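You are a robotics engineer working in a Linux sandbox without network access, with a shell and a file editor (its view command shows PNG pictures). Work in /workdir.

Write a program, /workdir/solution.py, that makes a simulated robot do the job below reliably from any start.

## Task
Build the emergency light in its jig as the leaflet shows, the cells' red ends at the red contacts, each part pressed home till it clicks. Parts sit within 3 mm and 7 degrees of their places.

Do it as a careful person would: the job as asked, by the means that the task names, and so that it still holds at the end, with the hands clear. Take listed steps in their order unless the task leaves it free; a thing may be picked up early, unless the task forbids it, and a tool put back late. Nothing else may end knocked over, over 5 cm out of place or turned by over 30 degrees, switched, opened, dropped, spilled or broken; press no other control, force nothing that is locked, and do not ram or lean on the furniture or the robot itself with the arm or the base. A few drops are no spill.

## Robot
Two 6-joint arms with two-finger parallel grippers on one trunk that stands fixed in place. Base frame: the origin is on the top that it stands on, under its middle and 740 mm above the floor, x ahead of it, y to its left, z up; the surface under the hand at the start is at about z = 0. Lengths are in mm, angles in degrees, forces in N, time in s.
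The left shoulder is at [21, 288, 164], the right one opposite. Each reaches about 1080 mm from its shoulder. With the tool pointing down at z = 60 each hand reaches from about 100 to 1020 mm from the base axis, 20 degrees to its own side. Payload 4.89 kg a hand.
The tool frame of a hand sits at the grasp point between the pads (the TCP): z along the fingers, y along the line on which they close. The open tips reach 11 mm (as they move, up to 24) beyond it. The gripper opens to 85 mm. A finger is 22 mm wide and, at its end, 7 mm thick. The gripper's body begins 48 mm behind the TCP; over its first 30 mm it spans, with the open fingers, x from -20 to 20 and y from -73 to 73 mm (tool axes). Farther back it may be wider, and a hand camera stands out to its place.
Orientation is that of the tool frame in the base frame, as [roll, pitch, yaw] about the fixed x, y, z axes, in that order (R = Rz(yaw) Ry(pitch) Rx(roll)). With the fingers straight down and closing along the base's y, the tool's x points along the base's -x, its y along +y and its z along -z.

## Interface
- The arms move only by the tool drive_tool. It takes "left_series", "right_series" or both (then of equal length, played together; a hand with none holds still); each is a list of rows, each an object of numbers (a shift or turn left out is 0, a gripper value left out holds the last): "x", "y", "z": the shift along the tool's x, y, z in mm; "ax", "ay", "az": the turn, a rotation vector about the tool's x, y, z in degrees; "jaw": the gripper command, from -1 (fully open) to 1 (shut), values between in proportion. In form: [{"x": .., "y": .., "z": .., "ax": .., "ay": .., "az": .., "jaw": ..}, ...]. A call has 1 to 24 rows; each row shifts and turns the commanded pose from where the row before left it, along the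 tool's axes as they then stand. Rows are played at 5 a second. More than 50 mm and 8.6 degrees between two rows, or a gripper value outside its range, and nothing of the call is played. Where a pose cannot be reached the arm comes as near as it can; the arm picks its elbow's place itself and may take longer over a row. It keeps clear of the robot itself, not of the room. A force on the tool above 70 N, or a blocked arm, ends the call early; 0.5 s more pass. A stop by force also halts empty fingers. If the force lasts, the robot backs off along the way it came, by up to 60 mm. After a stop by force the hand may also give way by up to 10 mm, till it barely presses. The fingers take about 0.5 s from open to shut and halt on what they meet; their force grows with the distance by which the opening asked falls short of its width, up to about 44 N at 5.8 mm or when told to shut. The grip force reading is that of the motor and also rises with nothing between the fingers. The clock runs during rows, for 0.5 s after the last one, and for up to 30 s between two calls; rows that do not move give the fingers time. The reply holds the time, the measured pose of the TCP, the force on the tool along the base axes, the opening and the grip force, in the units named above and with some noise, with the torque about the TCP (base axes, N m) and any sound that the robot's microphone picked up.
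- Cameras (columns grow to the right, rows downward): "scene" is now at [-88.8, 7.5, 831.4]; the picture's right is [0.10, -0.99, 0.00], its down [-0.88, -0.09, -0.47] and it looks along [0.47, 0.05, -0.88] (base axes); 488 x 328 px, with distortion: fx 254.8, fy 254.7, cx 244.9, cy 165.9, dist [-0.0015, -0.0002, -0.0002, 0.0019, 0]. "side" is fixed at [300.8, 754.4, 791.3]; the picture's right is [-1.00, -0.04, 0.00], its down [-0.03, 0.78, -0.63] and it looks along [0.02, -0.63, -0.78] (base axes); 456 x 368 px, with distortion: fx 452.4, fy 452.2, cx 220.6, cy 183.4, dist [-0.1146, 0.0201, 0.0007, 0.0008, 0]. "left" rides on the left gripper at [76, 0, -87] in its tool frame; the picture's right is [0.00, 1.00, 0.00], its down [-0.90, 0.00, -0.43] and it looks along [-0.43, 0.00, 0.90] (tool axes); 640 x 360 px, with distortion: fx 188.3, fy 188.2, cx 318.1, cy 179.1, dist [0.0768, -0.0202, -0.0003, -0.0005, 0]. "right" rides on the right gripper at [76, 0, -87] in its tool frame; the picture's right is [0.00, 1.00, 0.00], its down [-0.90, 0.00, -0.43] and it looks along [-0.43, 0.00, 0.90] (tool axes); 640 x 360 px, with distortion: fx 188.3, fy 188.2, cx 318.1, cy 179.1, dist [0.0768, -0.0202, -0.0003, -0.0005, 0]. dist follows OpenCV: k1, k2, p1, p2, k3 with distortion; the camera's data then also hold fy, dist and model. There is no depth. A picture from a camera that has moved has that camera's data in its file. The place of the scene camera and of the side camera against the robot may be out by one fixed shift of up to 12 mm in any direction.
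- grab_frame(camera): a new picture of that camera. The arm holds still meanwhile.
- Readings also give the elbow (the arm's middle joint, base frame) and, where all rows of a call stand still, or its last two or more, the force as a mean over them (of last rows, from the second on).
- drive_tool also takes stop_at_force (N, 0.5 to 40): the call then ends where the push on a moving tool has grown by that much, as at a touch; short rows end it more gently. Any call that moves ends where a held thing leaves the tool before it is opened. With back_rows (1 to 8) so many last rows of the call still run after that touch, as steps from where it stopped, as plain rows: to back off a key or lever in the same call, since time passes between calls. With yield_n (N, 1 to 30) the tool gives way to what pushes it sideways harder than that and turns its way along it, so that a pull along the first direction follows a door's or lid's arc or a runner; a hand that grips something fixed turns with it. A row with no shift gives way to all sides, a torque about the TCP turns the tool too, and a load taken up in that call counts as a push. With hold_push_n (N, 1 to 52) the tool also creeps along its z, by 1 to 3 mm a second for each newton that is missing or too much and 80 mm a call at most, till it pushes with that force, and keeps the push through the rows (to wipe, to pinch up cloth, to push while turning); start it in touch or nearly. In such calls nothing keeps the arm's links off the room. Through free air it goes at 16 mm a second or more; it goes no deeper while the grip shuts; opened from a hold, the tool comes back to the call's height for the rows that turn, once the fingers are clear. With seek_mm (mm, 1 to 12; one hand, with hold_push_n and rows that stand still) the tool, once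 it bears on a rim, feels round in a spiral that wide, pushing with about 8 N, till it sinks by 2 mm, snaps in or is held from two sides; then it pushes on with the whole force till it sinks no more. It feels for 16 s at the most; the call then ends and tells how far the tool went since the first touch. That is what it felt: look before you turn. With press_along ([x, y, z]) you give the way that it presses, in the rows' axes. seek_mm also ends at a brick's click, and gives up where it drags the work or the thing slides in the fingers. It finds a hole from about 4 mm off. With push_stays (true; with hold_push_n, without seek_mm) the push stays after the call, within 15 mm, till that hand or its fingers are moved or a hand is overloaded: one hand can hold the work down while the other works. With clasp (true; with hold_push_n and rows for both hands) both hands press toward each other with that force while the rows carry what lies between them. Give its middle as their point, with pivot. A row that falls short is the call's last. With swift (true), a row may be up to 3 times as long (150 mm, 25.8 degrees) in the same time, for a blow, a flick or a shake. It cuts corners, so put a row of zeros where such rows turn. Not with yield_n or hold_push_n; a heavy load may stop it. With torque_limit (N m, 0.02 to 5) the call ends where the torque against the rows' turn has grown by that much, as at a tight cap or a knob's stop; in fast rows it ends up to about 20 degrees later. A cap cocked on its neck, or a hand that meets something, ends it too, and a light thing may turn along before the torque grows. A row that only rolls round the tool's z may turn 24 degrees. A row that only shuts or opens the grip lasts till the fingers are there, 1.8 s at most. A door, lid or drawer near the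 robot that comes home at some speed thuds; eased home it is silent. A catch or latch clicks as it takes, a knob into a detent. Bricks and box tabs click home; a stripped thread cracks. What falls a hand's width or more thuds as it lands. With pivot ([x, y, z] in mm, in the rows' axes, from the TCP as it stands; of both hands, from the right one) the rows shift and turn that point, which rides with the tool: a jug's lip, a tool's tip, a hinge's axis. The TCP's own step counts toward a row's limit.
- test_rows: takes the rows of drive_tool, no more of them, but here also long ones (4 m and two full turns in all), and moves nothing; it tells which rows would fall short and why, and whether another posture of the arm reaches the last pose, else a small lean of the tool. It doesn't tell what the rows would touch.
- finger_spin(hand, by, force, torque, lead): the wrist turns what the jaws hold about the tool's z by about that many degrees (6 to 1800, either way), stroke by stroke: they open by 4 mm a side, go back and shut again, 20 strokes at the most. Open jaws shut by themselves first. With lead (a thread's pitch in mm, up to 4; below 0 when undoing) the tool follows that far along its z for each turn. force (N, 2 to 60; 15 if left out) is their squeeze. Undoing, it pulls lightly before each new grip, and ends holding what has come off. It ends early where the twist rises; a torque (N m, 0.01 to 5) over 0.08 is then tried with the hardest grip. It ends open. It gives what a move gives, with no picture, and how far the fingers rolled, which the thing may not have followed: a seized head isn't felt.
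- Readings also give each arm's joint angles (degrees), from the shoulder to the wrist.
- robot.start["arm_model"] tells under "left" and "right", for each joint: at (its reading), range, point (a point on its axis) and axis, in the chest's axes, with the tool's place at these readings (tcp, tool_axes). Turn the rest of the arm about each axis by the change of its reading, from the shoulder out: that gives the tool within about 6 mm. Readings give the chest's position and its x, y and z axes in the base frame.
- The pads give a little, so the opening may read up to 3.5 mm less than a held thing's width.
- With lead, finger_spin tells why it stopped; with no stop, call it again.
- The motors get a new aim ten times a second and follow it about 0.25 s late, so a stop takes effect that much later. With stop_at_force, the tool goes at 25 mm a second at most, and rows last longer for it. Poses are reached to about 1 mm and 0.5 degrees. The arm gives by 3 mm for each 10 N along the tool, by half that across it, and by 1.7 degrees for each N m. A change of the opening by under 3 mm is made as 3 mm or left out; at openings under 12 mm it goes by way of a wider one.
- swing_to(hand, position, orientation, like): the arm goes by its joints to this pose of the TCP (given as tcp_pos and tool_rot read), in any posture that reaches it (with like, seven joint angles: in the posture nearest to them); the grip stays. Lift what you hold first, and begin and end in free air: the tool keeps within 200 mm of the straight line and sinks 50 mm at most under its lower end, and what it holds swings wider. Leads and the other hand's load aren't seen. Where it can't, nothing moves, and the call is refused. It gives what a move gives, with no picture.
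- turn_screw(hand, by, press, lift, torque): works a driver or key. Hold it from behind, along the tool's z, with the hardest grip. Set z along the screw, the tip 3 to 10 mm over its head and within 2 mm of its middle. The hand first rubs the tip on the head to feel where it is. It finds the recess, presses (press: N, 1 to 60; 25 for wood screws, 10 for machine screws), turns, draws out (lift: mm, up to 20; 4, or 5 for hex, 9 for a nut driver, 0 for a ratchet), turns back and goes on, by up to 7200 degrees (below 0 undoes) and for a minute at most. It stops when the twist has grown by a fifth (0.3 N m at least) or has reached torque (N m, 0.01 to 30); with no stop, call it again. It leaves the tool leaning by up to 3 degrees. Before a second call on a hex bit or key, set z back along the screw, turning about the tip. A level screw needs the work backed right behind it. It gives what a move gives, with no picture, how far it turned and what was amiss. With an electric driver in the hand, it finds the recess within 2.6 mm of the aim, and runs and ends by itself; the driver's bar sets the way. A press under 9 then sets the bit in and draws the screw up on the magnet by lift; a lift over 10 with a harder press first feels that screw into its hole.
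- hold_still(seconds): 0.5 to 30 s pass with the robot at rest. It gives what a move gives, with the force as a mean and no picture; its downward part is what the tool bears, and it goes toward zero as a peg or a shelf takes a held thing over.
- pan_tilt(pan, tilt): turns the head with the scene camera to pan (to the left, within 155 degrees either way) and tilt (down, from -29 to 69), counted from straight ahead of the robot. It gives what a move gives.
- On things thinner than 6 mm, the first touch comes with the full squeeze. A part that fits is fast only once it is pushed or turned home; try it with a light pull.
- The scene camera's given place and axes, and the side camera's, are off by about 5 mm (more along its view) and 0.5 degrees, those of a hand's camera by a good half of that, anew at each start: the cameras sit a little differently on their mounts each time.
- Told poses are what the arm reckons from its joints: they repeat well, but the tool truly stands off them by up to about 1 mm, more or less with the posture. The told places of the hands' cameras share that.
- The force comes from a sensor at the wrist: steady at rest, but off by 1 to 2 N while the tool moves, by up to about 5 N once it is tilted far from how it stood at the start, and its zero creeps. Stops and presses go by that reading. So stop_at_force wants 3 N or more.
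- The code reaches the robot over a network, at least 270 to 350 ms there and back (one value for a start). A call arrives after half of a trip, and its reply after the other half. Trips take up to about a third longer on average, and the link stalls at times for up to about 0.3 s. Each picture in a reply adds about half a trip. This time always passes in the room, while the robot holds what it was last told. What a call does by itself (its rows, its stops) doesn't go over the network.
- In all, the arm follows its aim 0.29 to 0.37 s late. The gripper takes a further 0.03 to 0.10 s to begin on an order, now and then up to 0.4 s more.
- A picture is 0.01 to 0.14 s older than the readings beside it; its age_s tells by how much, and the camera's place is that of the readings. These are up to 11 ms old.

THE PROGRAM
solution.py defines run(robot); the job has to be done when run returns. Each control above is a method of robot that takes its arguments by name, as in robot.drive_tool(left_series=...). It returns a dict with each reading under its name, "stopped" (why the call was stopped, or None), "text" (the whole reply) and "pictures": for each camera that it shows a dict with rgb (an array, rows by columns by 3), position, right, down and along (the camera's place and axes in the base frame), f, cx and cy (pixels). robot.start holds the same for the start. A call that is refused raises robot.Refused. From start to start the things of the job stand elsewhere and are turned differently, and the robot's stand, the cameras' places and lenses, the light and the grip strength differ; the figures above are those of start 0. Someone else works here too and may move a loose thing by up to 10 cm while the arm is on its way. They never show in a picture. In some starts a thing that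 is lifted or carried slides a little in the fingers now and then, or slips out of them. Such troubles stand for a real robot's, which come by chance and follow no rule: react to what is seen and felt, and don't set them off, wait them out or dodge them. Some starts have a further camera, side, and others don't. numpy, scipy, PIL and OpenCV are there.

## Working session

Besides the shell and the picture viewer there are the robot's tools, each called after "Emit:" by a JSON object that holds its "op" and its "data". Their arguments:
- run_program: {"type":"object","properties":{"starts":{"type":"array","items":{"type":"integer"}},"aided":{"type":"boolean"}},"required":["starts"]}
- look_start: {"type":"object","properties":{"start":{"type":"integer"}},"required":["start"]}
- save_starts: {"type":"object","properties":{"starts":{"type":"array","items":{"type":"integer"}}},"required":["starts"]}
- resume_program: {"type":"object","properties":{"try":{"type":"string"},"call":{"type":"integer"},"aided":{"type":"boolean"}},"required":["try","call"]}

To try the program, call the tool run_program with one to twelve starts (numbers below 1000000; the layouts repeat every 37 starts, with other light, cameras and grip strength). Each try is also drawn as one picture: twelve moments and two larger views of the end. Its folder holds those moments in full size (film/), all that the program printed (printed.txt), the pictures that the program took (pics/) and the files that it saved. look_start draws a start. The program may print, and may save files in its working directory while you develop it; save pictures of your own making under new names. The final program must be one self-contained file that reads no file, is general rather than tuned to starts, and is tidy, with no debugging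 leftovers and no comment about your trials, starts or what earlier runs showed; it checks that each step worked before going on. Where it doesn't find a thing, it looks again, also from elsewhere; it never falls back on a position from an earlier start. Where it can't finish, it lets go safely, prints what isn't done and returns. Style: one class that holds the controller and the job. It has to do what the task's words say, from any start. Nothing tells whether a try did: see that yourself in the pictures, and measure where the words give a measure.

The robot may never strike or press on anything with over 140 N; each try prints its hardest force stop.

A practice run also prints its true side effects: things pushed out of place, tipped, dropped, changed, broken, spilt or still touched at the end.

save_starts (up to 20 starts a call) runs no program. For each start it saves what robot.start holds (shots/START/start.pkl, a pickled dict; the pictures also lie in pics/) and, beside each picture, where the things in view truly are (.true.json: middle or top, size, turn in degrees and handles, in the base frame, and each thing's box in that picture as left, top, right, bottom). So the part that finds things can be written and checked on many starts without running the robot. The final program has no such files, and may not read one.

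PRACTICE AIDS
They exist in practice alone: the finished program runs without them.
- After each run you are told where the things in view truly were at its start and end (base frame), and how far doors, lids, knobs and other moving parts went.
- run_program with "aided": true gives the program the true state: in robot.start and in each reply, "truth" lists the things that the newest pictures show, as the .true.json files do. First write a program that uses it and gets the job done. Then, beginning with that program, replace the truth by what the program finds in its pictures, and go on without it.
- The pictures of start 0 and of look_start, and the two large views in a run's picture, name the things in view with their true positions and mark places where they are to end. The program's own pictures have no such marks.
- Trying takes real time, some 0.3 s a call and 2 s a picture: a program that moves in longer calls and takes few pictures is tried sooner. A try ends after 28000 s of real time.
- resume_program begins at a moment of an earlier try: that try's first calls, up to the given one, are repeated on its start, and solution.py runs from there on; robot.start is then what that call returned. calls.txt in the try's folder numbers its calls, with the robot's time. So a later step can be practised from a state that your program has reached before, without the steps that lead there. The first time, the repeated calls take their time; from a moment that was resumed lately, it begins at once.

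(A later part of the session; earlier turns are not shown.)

Emit:
{"op": "run_program", "data": {"starts": [0], "aided": true}}

```text
start 0: the program ran to its end; ended at 135 s after 108 calls; force stops 0; side effects: none; picture: runs/005_start0/film.png
truly, at the start (base frame, mm): white led strip middle [248.0, 4.0, 5.0], turned -93.0 degrees; green cell middle [472.0, -248.0, 13.0], turned -100.0 degrees; green cell middle [464.0, -289.0, 13.0], turned -100.0 degrees; green cell middle [319.0, -304.0, 7.0], turned 51.0 degrees; charger board middle [547.0, 290.0, 9.0], turned -92.0 degrees; red fuse middle [389.0, 218.0, 6.0], turned -172.0 degrees; terminal block middle [368.0, 287.0, 9.0], turned -162.0 degrees; cable grommet middle [311.0, 424.0, 6.0], turned -163.0 degrees; cable grommet middle [162.0, 176.0, 6.0], turned -149.0 degrees; opal dome middle [383.0, -272.0, 7.0], turned -133.0 degrees; opal dome middle [244.0, -364.0, 7.0], turned -70.0 degrees; pilot cap middle [176.0, -90.0, 7.0], turned 53.0 degrees; clear cover middle [489.0, 53.0, 17.0], turned -90.0 degrees; emergency light leaflet middle [641.0, 8.0, 133.0], turned -90.0 degrees; cell rest middle [464.0, -289.0, 6.0], turned -100.0 degrees; emergency light housing middle [350.0, 20.0, 21.0], turned -90.0 degrees
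truly, at the end (base frame, mm): white led strip middle [248.0, 4.0, 5.0], turned -93.0 degrees; green cell middle [472.0, -248.0, 13.0], turned -100.0 degrees; green cell middle [464.0, -289.0, 13.0], turned -100.0 degrees; green cell middle [319.0, -304.0, 7.0], turned 51.0 degrees; charger board middle [547.0, 290.0, 9.0], turned -92.0 degrees; red fuse middle [389.0, 218.0, 6.0], turned -172.0 degrees; terminal block middle [368.0, 287.0, 9.0], turned -162.0 degrees; cable grommet middle [311.0, 424.0, 6.0], turned -163.0 degrees; cable grommet middle [162.0, 176.0, 6.0], turned -149.0 degrees; opal dome middle [383.0, -272.0, 7.0], turned -133.0 degrees; opal dome middle [244.0, -364.0, 7.0], turned -70.0 degrees; pilot cap middle [176.0, -90.0, 7.0], turned 53.0 degrees; clear cover middle [489.0, 53.0, 17.0], turned -90.0 degrees; emergency light leaflet middle [654.0, -17.0, 133.0], turned -90.0 degrees; fuse stand middle [345.0, 350.0, 6.0], turned -90.0 degrees; emergency light housing middle [350.0, 20.0, 21.0], turned -90.0 degrees
1] [179.9, 0.1, 179.8] [-0.7, 0.0, -0.4] None t 96.4
move left [408.4 350.  130. ] -> [410.1, 350.3, 130.0] [-179.8, 33.2, -179.8] [-1.8, 2.1, 0.4] None t 98.3
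move left [408.4 350.   74.4] -> [410.0, 350.3, 128.9] [-179.8, 33.2, -179.8] [-2.0, 2.4, 0.9] None t 99.5
move left [410.  350.3 130. ] -> [410.1, 350.4, 129.7] [-179.8, 33.1, -179.8] [-2.1, 2.1, 0.0] None t 101.0
move left [368.7 285.  130. ] -> [409.2, 349.2, 129.6] [-179.8, 33.2, 179.2] [-1.7, 2.4, 0.6] None t 102.2
move left [368.7 285.   68.6] -> [409.2, 349.3, 129.7] [-179.8, 33.2, 179.2] [-1.7, 2.6, 0.4] None t 103.3
move left [409.2 349.3 130. ] -> [409.2, 349.3, 129.7] [-179.8, 33.2, 179.2] [-1.4, 2.5, 0.6] None t 104.9
move left [386. 424. 130.] -> [386.3, 424.0, 130.5] [-179.8, 0.0, 180.0] [-0.2, 0.5, 0.7] None t 106.8
move left [386. 424.  45.] -> [385.4, 423.9, 45.2] [179.8, -0.1, -179.9] [-0.5, -0.2, 0.8] None t 108.1
move left [385.4 423.9 130. ] -> [385.5, 423.9, 130.0] [179.7, 0.1, -179.9] [-0.8, 0.2, -0.6] None t 109.9
move left [374.4 424.  130. ] -> [378.4, 424.1, 130.4] [179.7, 27.9, 180.0] [-1.7, 1.9, 0.6] None t 111.6
move left [374.4 424.   74.4] -> [378.3, 424.1, 130.3] [179.8, 27.8, -179.9] [-1.6, 1.7, 0.2] None t 112.7
move left [378.3 424.1 130. ] -> [378.3, 424.0, 129.4] [179.8, 27.8, -179.9] [-1.9, 1.4, 0.1] None t 114.3
move left [334.7 359.  130. ] -> [376.7, 421.0, 130.2] [-179.8, 28.4, 177.1] [-1.0, 1.9, 0.1] None t 115.5
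move left [334.7 359.   68.6] -> [376.7, 421.0, 130.2] [-179.8, 28.4, 177.1] [-0.9, 1.3, 0.4] None t 116.6
move left [376.7 421.  130. ] -> [376.7, 421.0, 130.2] [-179.8, 28.4, 177.1] [-1.0, 1.5, 0.4] None t 118.2
move left [622. 290. 130.] -> [621.2, 292.0, 128.7] [179.8, -0.3, -180.0] [0.0, -0.3, 0.2] None t 121.3
move left [622. 290.  45.] -> [622.6, 289.4, 45.2] [-179.8, 0.0, 180.0] [-0.7, -0.2, 0.2] None t 122.7
move left [622.6 289.4 130. ] -> [622.9, 288.4, 130.2] [-179.8, 0.1, 180.0] [-0.4, 0.4, -0.1] None t 125.3
move left [610.4 290.  130. ] -> [610.1, 290.2, 129.8] [179.7, 40.2, 179.8] [-1.8, 2.9, 0.5] None t 127.4
move left [610.4 290.   77.4] -> [610.0, 289.4, 76.7] [-179.6, 39.7, -179.8] [-1.9, 2.3, 0.7] None t 128.8
move left [610.  289.4 130. ] -> [610.2, 289.3, 130.7] [-179.6, 39.7, -179.8] [-1.8, 2.5, 0.4] None t 130.5
move left [570.7 225.  130. ] -> [570.9, 225.2, 130.1] [179.6, 34.8, 110.0] [-0.4, 2.5, -1.0] None t 133.4
move left [570.7 225.   71.6] -> [570.4, 224.3, 71.5] [-179.6, 35.2, 109.9] [-0.2, 2.3, -1.3] None t 134.7
```

```bash
cd /workdir/runs/005_start0; python3 - <<'E'
import cv2,numpy as np
def crop(n): 
    im=cv2.imread(n)[::-1,::-1]
    return cv2.resize(im[130:340,170:470],None,fx=2.1,fy=2.1,interpolation=cv2.INTER_CUBIC)
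cv2.imwrite('/tmp/a.png',np.vstack([np.hstack([crop(f'leaf{i}{j}.png') for j in range(3)]) for i in range(3)]))
E
grep -n "move" printed.txt | sed -n 1,60p | cut -c1-150
```

```text
1:move left [400 100 330] -> [399.7, 99.7, 330.8] [-180.0, 0.2, -180.0] [-0.3, 0.6, 0.0] None t 1.6
2:move left [709.2 148.  269.2] -> [708.5, 148.4, 270.3] [-179.7, 42.9, -179.7] [-3.4, 3.0, 6.6] None t 4.1
3:move left [709.2   8.  269.2] -> [709.6, 8.1, 266.6] [180.0, 42.8, 180.0] [-3.6, 1.7, 1.5] None t 7.2
4:move left [ 709.2 -132.   269.2] -> [709.2, -132.9, 268.6] [179.8, 43.1, 179.7] [-2.8, 1.8, 2.8] None t 9.6
5:move left [653.4 148.  192.2] -> [652.1, 149.1, 192.9] [-179.7, 43.2, -180.0] [-4.1, 0.4, 3.8] None t 12.4
6:move left [653.4   8.  192.2] -> [654.6, 8.3, 190.9] [179.8, 42.9, -179.7] [-4.5, 5.3, 4.2] None t 14.6
7:move left [ 653.4 -132.   192.2] -> [652.6, -133.2, 192.1] [179.7, 42.9, 179.9] [-5.1, 4.5, 4.2] None t 16.8
8:move left [597.6 148.  115.3] -> [600.0, 148.3, 114.2] [180.0, 42.8, 179.8] [-2.2, 2.3, 1.0] None t 19.7
9:move left [597.6   8.  115.3] -> [597.2, 8.1, 115.2] [-179.7, 43.2, -179.7] [-2.0, 2.5, 1.2] None t 21.9
10:move left [ 597.6 -132.   115.3] -> [597.2, -131.4, 115.2] [179.7, 43.1, 179.8] [-2.0, 2.4, 0.9] None t 24.1
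11:move left [400 100 250] -> [400.8, 100.2, 250.0] [-179.7, 0.2, 179.8] [0.0, -0.8, 0.1] None t 27.2
12:move left [426 165  58] -> [425.6, 166.0, 58.1] [179.8, -0.5, -179.7] [-0.3, -0.3, 0.2] None t 29.5
13:move left [426 130  58] -> [425.2, 129.6, 57.5] [179.8, 0.1, 179.7] [-0.5, 0.3, 0.3] None t 31.1
14:move left [426 100  58] -> [426.4, 99.9, 58.5] [179.9, 0.1, -179.8] [-0.6, 0.4, -0.1] None t 32.6
15:move left [426  65  58] -> [425.7, 65.1, 58.0] [-179.6, 0.2, 179.7] [-0.4, 0.3, 0.2] None t 34.2
16:move left [426  30  58] -> [425.8, 30.3, 57.9] [-179.9, -0.4, -179.8] [0.0, 0.3, 0.1] None t 36.7
17:move left [426   0  58] -> [425.9, -0.9, 58.3] [-180.0, 0.1, -179.8] [-0.9, 0.3, -0.1] None t 38.3
18:move left [426 -30  58] -> [426.0, -29.8, 58.5] [180.0, 0.1, 179.8] [-0.7, 0.6, 0.5] None t 39.9
19:move left [426 -60  58] -> [426.2, -60.2, 57.6] [179.8, 0.1, 179.8] [-0.5, 0.3, -0.3] None t 41.5
20:move left [426 -95  58] -> [425.6, -94.6, 57.6] [179.8, -0.4, -179.7] [-0.6, 0.6, 0.0] None t 43.1
21:move left [ 426 -125   58] -> [426.6, -125.6, 59.1] [-179.7, 0.2, 179.8] [-0.1, 0.6, 0.2] None t 44.6
22:move left [400  20 150] -> [399.4, 20.4, 149.3] [-179.8, 0.3, -179.8] [-0.5, 0.0, -0.9] None t 46.9
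23:move left [ 300 -100   58] -> [298.7, -99.6, 57.9] [179.6, -0.2, 179.7] [-0.4, 0.2, 1.1] None t 48.9
24:move left [300   4  58] -> [300.1, 4.5, 58.2] [-179.6, -0.3, -179.9] [-0.7, 0.3, -0.8] None t 51.0
25:move left [300 110  58] -> [300.3, 109.9, 58.4] [-179.9, 0.1, -179.9] [-1.2, 0.3, 0.0] None t 53.0
26:move left [300 200 150] -> [299.3, 199.2, 151.0] [-179.8, 0.2, -179.9] [-0.5, -0.2, 0.3] None t 54.9
27:move left [299.3 199.2 130. ] -> [299.5, 199.7, 129.7] [179.7, 0.1, -179.9] [-0.7, -0.8, 0.2] None t 56.0
28:move left [464. 218. 130.] -> [463.0, 217.6, 130.2] [179.7, 0.2, -179.9] [-0.2, 0.4, -0.4] None t 58.6
29:move left [464. 218.  45.] -> [464.6, 217.3, 45.2] [-179.8, 0.2, 179.6] [-0.1, 0.3, 0.6] None t 60.8
30:move left [464.6 217.3 130. ] -> [465.5, 217.6, 130.3] [-179.7, 0.1, 179.6] [-0.1, -0.2, -0.2] None t 62.6
31:move left [452.4 218.  130. ] -> [452.1, 218.2, 129.8] [-180.0, 39.9, -179.8] [-1.7, 2.6, 0.9] None t 64.6
32:move left [452.4 218.   74.4] -> [452.6, 218.0, 74.2] [-180.0, 39.9, -179.8] [-1.6, 2.7, 1.1] None t 65.9
33:move left [452.6 218.  130. ] -> [452.6, 217.8, 129.7] [-180.0, 39.9, -179.8] [-2.4, 2.8, 0.6] None t 67.7
34:move left [412.7 153.  130. ] -> [411.9, 153.5, 130.4] [179.8, 35.3, 109.7] [-0.6, 2.5, -1.3] None t 70.4
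35:move left [412.7 153.   68.6] -> [412.9, 153.3, 67.8] [-179.8, 34.6, 110.0] [-1.0, 2.4, -0.9] None t 71.7
36:move left [412.9 153.3 130. ] -> [412.6, 153.3, 131.0] [-179.9, 34.6, 110.1] [-0.4, 2.1, -1.8] None t 73.5
37:move left [443. 287. 130.] -> [443.4, 286.9, 129.2] [-179.9, -0.1, -179.8] [-0.3, 0.2, -0.1] None t 76.4
38:move left [443. 287.  45.] -> [442.9, 287.0, 44.5] [-180.0, 0.1, 179.6] [-0.2, 0.5, 0.5] None t 77.7
39:move left [442.9 287.  130. ] -> [442.4, 287.1, 130.7] [180.0, 0.3, 179.6] [-0.6, -0.2, -0.1] None t 79.6
40:move left [431.4 287.  130. ] -> [432.6, 286.8, 129.8] [-179.8, 39.8, -179.9] [-1.7, 1.8, 0.3] None t 81.6
41:move left [431.4 287.   77.4] -> [431.1, 287.5, 104.7] [-179.8, 39.8, -179.9] [-1.7, 2.9, 1.6] None t 82.9
42:move left [431.1 287.5 130. ] -> [431.4, 287.6, 130.3] [-179.8, 39.8, -179.9] [-2.2, 2.4, 0.8] None t 84.6
43:move left [391.7 222.  130. ] -> [391.8, 220.8, 129.6] [179.8, 34.7, 110.2] [-0.6, 3.2, -1.8] None t 87.3
44:move left [391.7 222.   71.6] -> [391.8, 222.6, 71.5] [-180.0, 35.1, 109.7] [-0.2, 1.9, -1.0] None t 88.6
45:move left [391.8 222.6 130. ] -> [391.5, 222.7, 130.3] [-180.0, 35.1, 109.8] [-1.3, 2.3, -1.0] None t 90.4
46:move left [420. 350. 130.] -> [420.4, 349.7, 129.6] [179.9, 0.0, -179.7] [-0.7, -0.6, -0.2] None t 93.3
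47:move left [420. 350.  45.] -> [419.4, 350.2, 45.1] [179.9, -0.1, 179.8] [-0.2, -0.3, 0.8] None t 94.6
48:move left [419.4 350.2 130. ] -> [419.6, 350.6, 130.1] [179.9, 0.1, 179.8] [-0.7, 0.0, -0.4] None t 96.4
49:move left [408.4 350.  130. ] -> [410.1, 350.3, 130.0] [-179.8, 33.2, -179.8] [-1.8, 2.1, 0.4] None t 98.3
50:move left [408.4 350.   74.4] -> [410.0, 350.3, 128.9] [-179.8, 33.2, -179.8] [-2.0, 2.4, 0.9] None t 99.5
51:move left [410.  350.3 130. ] -> [410.1, 350.4, 129.7] [-179.8, 33.1, -179.8] [-2.1, 2.1, 0.0] None t 101.0
52:move left [368.7 285.  130. ] -> [409.2, 349.2, 129.6] [-179.8, 33.2, 179.2] [-1.7, 2.4, 0.6] None t 102.2
53:move left [368.7 285.   68.6] -> [409.2, 349.3, 129.7] [-179.8, 33.2, 179.2] [-1.7, 2.6, 0.4] None t 103.3
54:move left [409.2 349.3 130. ] -> [409.2, 349.3, 129.7] [-179.8, 33.2, 179.2] [-1.4, 2.5, 0.6] None t 104.9
55:move left [386. 424. 130.] -> [386.3, 424.0, 130.5] [-179.8, 0.0, 180.0] [-0.2, 0.5, 0.7] None t 106.8
56:move left [386. 424.  45.] -> [385.4, 423.9, 45.2] [179.8, -0.1, -179.9] [-0.5, -0.2, 0.8] None t 108.1
57:move left [385.4 423.9 130. ] -> [385.5, 423.9, 130.0] [179.7, 0.1, -179.9] [-0.8, 0.2, -0.6] None t 109.9
58:move left [374.4 424.  130. ] -> [378.4, 424.1, 130.4] [179.7, 27.9, 180.0] [-1.7, 1.9, 0.6] None t 111.6
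59:move left [374.4 424.   74.4] -> [378.3, 424.1, 130.3] [179.8, 27.8, -179.9] [-1.6, 1.7, 0.2] None t 112.7
60:move left [378.3 424.1 130. ] -> [378.3, 424.0, 129.4] [179.8, 27.8, -179.9] [-1.9, 1.4, 0.1] None t 114.3
```

View /tmp/a.png

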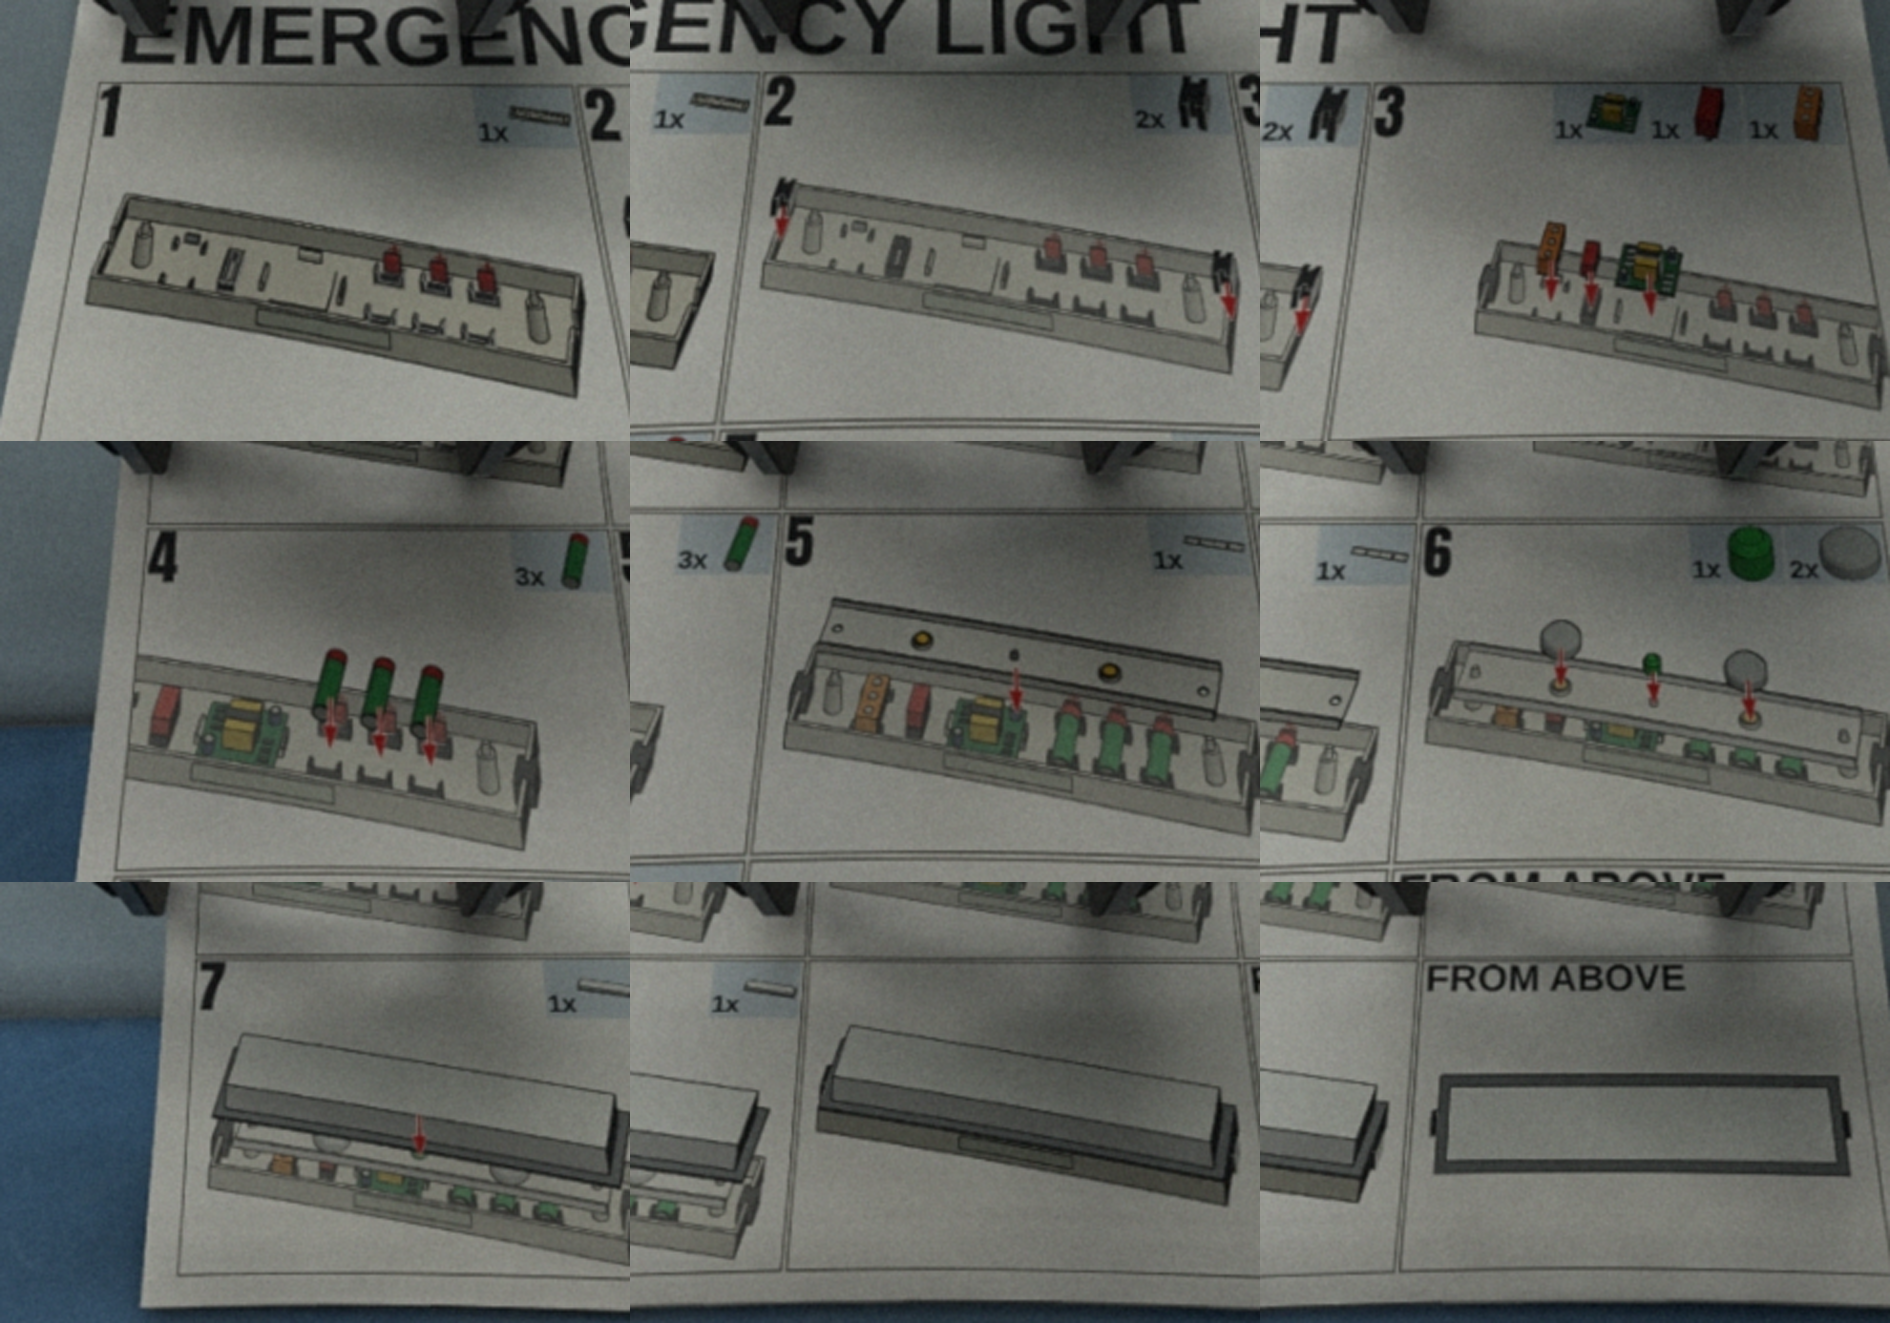

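```bash
cd /workdir/runs/005_start0; python3 - <<'E'
import cv2,numpy as np
def crop(n,g=1.4): 
    im=cv2.imread(n)
    return np.clip(cv2.resize(im[0:210,160:480],None,fx=3,fy=3,interpolation=cv2.INTER_CUBIC)*g,0,255).astype(np.uint8)
cv2.imwrite('/tmp/a.png',np.vstack([np.hstack([crop(f'top{i}.png') for i in r]) for r in [(9,7),(5,3)]]))
cv2.imwrite('/tmp/b.png',np.vstack([np.hstack([crop(f'top{i}.png') for i in r]) for r in [(2,1),(0,4)]]))
E
```

```text
(no output)
```

View /tmp/a.png

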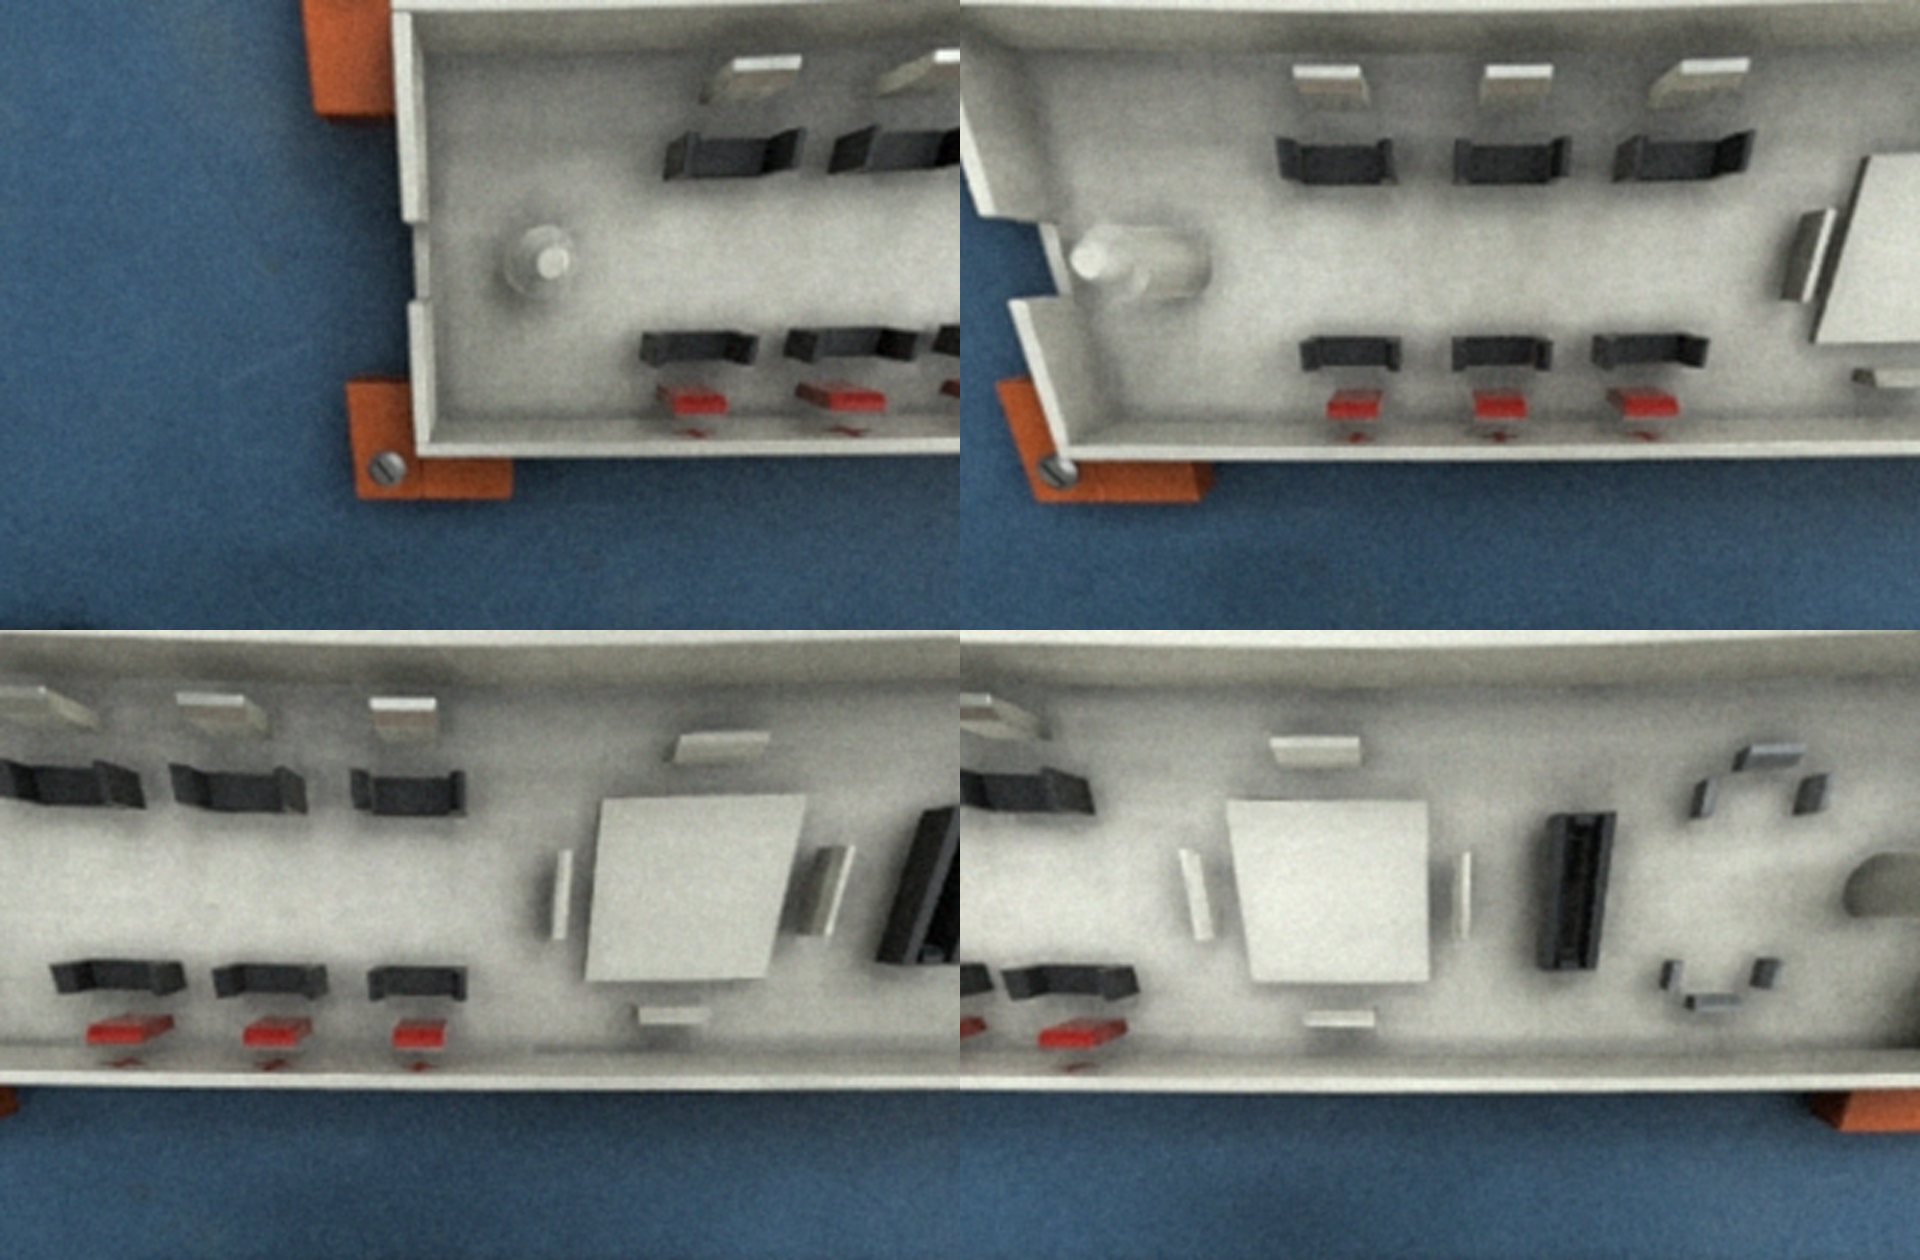

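View /tmp/b.png

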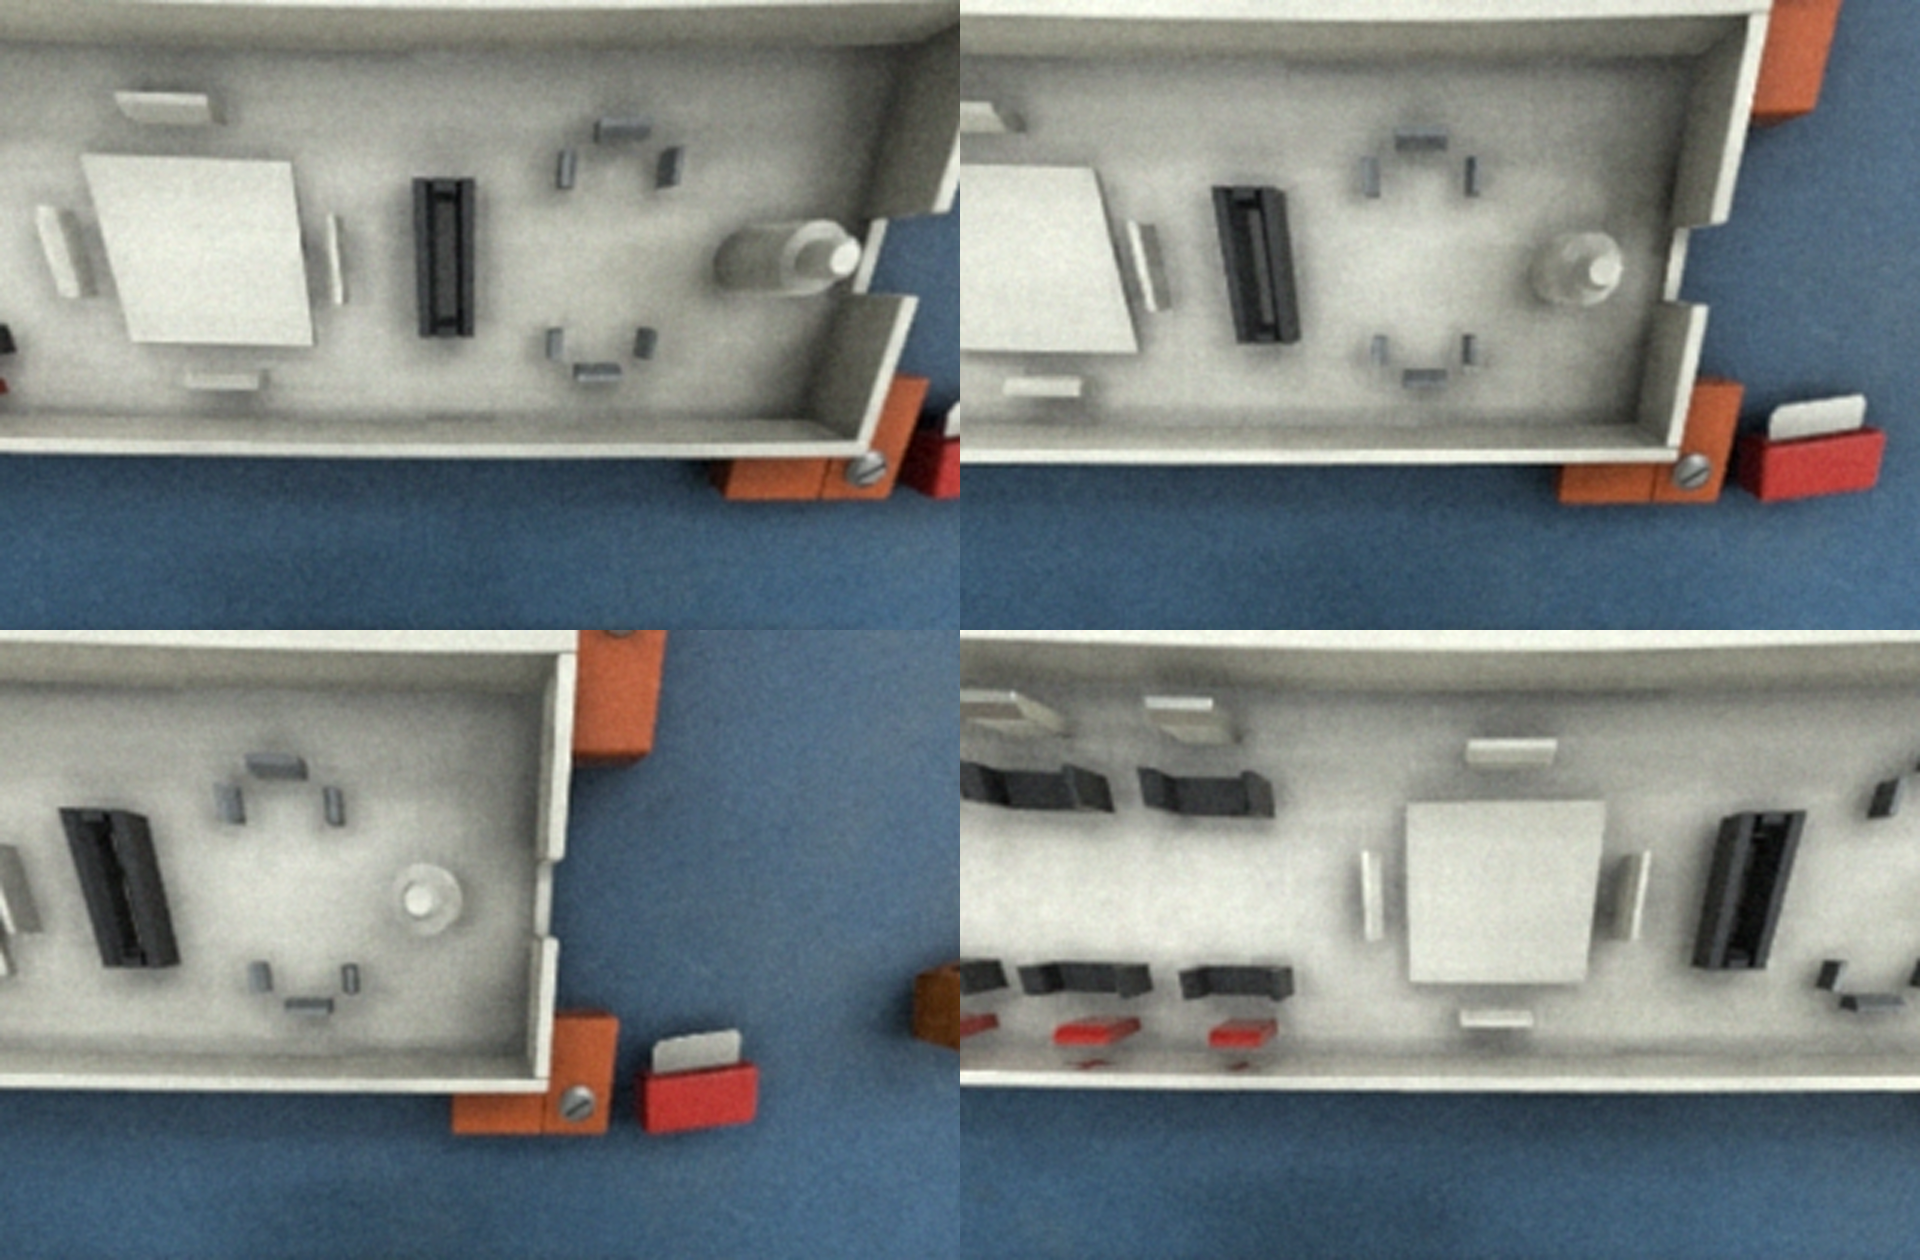

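```bash
cd /workdir; cat > dev/cam.py <<'E'
import numpy as np, cv2, pickle
def K(p): return np.array([[p['f'],0,p['cx']],[0,p.get('fy',p['f']),p['cy']],[0,0,1.]])
def axes(p):
    A=np.array([p['right'],p['down'],p['along']],float); u,_,v=np.linalg.svd(A); return u@v
def proj(p,P):
    P=np.asarray(P,float); q=(P-p['position'])@axes(p).T; x=q[...,0]/q[...,2]; y=q[...,1]/q[...,2]
    k1,k2,p1,p2,k3=p['dist']; r=x*x+y*y; g=1+k1*r+k2*r*r+k3*r**3
    return np.stack([p['cx']+p['f']*(x*g+2*p1*x*y+p2*(r+2*x*x)), p['cy']+p['fy']*(y*g+p1*(r+2*y*y)+2*p2*x*y)],-1)
def ray(p,uv):
    uv=np.asarray(uv,float).reshape(-1,1,2)
    n=cv2.undistortPointsIter(uv,K(p),np.array(p['dist']),None,None,(3,50,1e-8)).reshape(-1,2)
    d=np.c_[n,np.ones(len(n))]@axes(p); return d/np.linalg.norm(d,axis=1)[:,None]
def on_z(p,uv,z):
    d=ray(p,uv); return p['position']+d*((z-p['position'][2])/d[:,2])[:,None]
def ortho(p,c,z,half,res=0.2,yaw=0):
    # rows: +x up ; columns: -y to the right (as the robot sees it)
    a=np.arange(-half[0],half[0],res)+res/2; b=np.arange(-half[1],half[1],res)+res/2
    U,V=np.meshgrid(-a,-b,indexing='ij'); cs,sn=np.cos(np.radians(yaw)),np.sin(np.radians(yaw))
    P=np.stack([c[0]+cs*U-sn*V,c[1]+sn*U+cs*V,np.full_like(U,z)],-1); m=proj(p,P).astype(np.float32)
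    return cv2.remap(p['rgb'],m[...,0],m[...,1],cv2.INTER_CUBIC)
def load(n): return pickle.load(open(n,'rb'))[0]
def zoom(p,P,half=40,k=6,g=1.5):
    u,v=proj(p,P); M=np.array([[k,0,-k*(u-half)],[0,k,-k*(v-half)]],float)
    return np.clip(cv2.warpAffine(p['rgb'],M,(2*half*k,2*half*k),flags=cv2.INTER_CUBIC)*float(g),0,255).astype(np.uint8)
def save(n,im): cv2.imwrite(n,np.ascontiguousarray(im[...,::-1]))
def sheet(ims,n):
    ims=list(ims); 
    while len(ims)%n: ims.append(np.zeros_like(ims[0]))
    return np.vstack([np.hstack(ims[i:i+n]) for i in range(0,len(ims),n)])
E
cd dev; python3 - <<'E'
from cam import *
ims=[]
for nm, t in dict(fuse=[389, 218, 6], term=[368, 287, 9], stand=[345, 350, 6], grom=[311, 424, 6], board=[547, 290, 9]).items():
    for k in range(3):
        p=load(f'../runs/005_start0/{nm}{k}.pkl'); ims.append(zoom(p,t,48,4))
save('/tmp/a.png',np.hstack([np.vstack(ims[i:i+3]) for i in range(0,15,3)]))
save('/tmp/b.png',np.vstack([cv2.resize(load(f'../runs/005_start0/strip{k}.pkl')['rgb'][:200],None,fx=2.5,fy=2.5,interpolation=cv2.INTER_CUBIC) for k in range(3)]))
E
```

```text
(no output)
```

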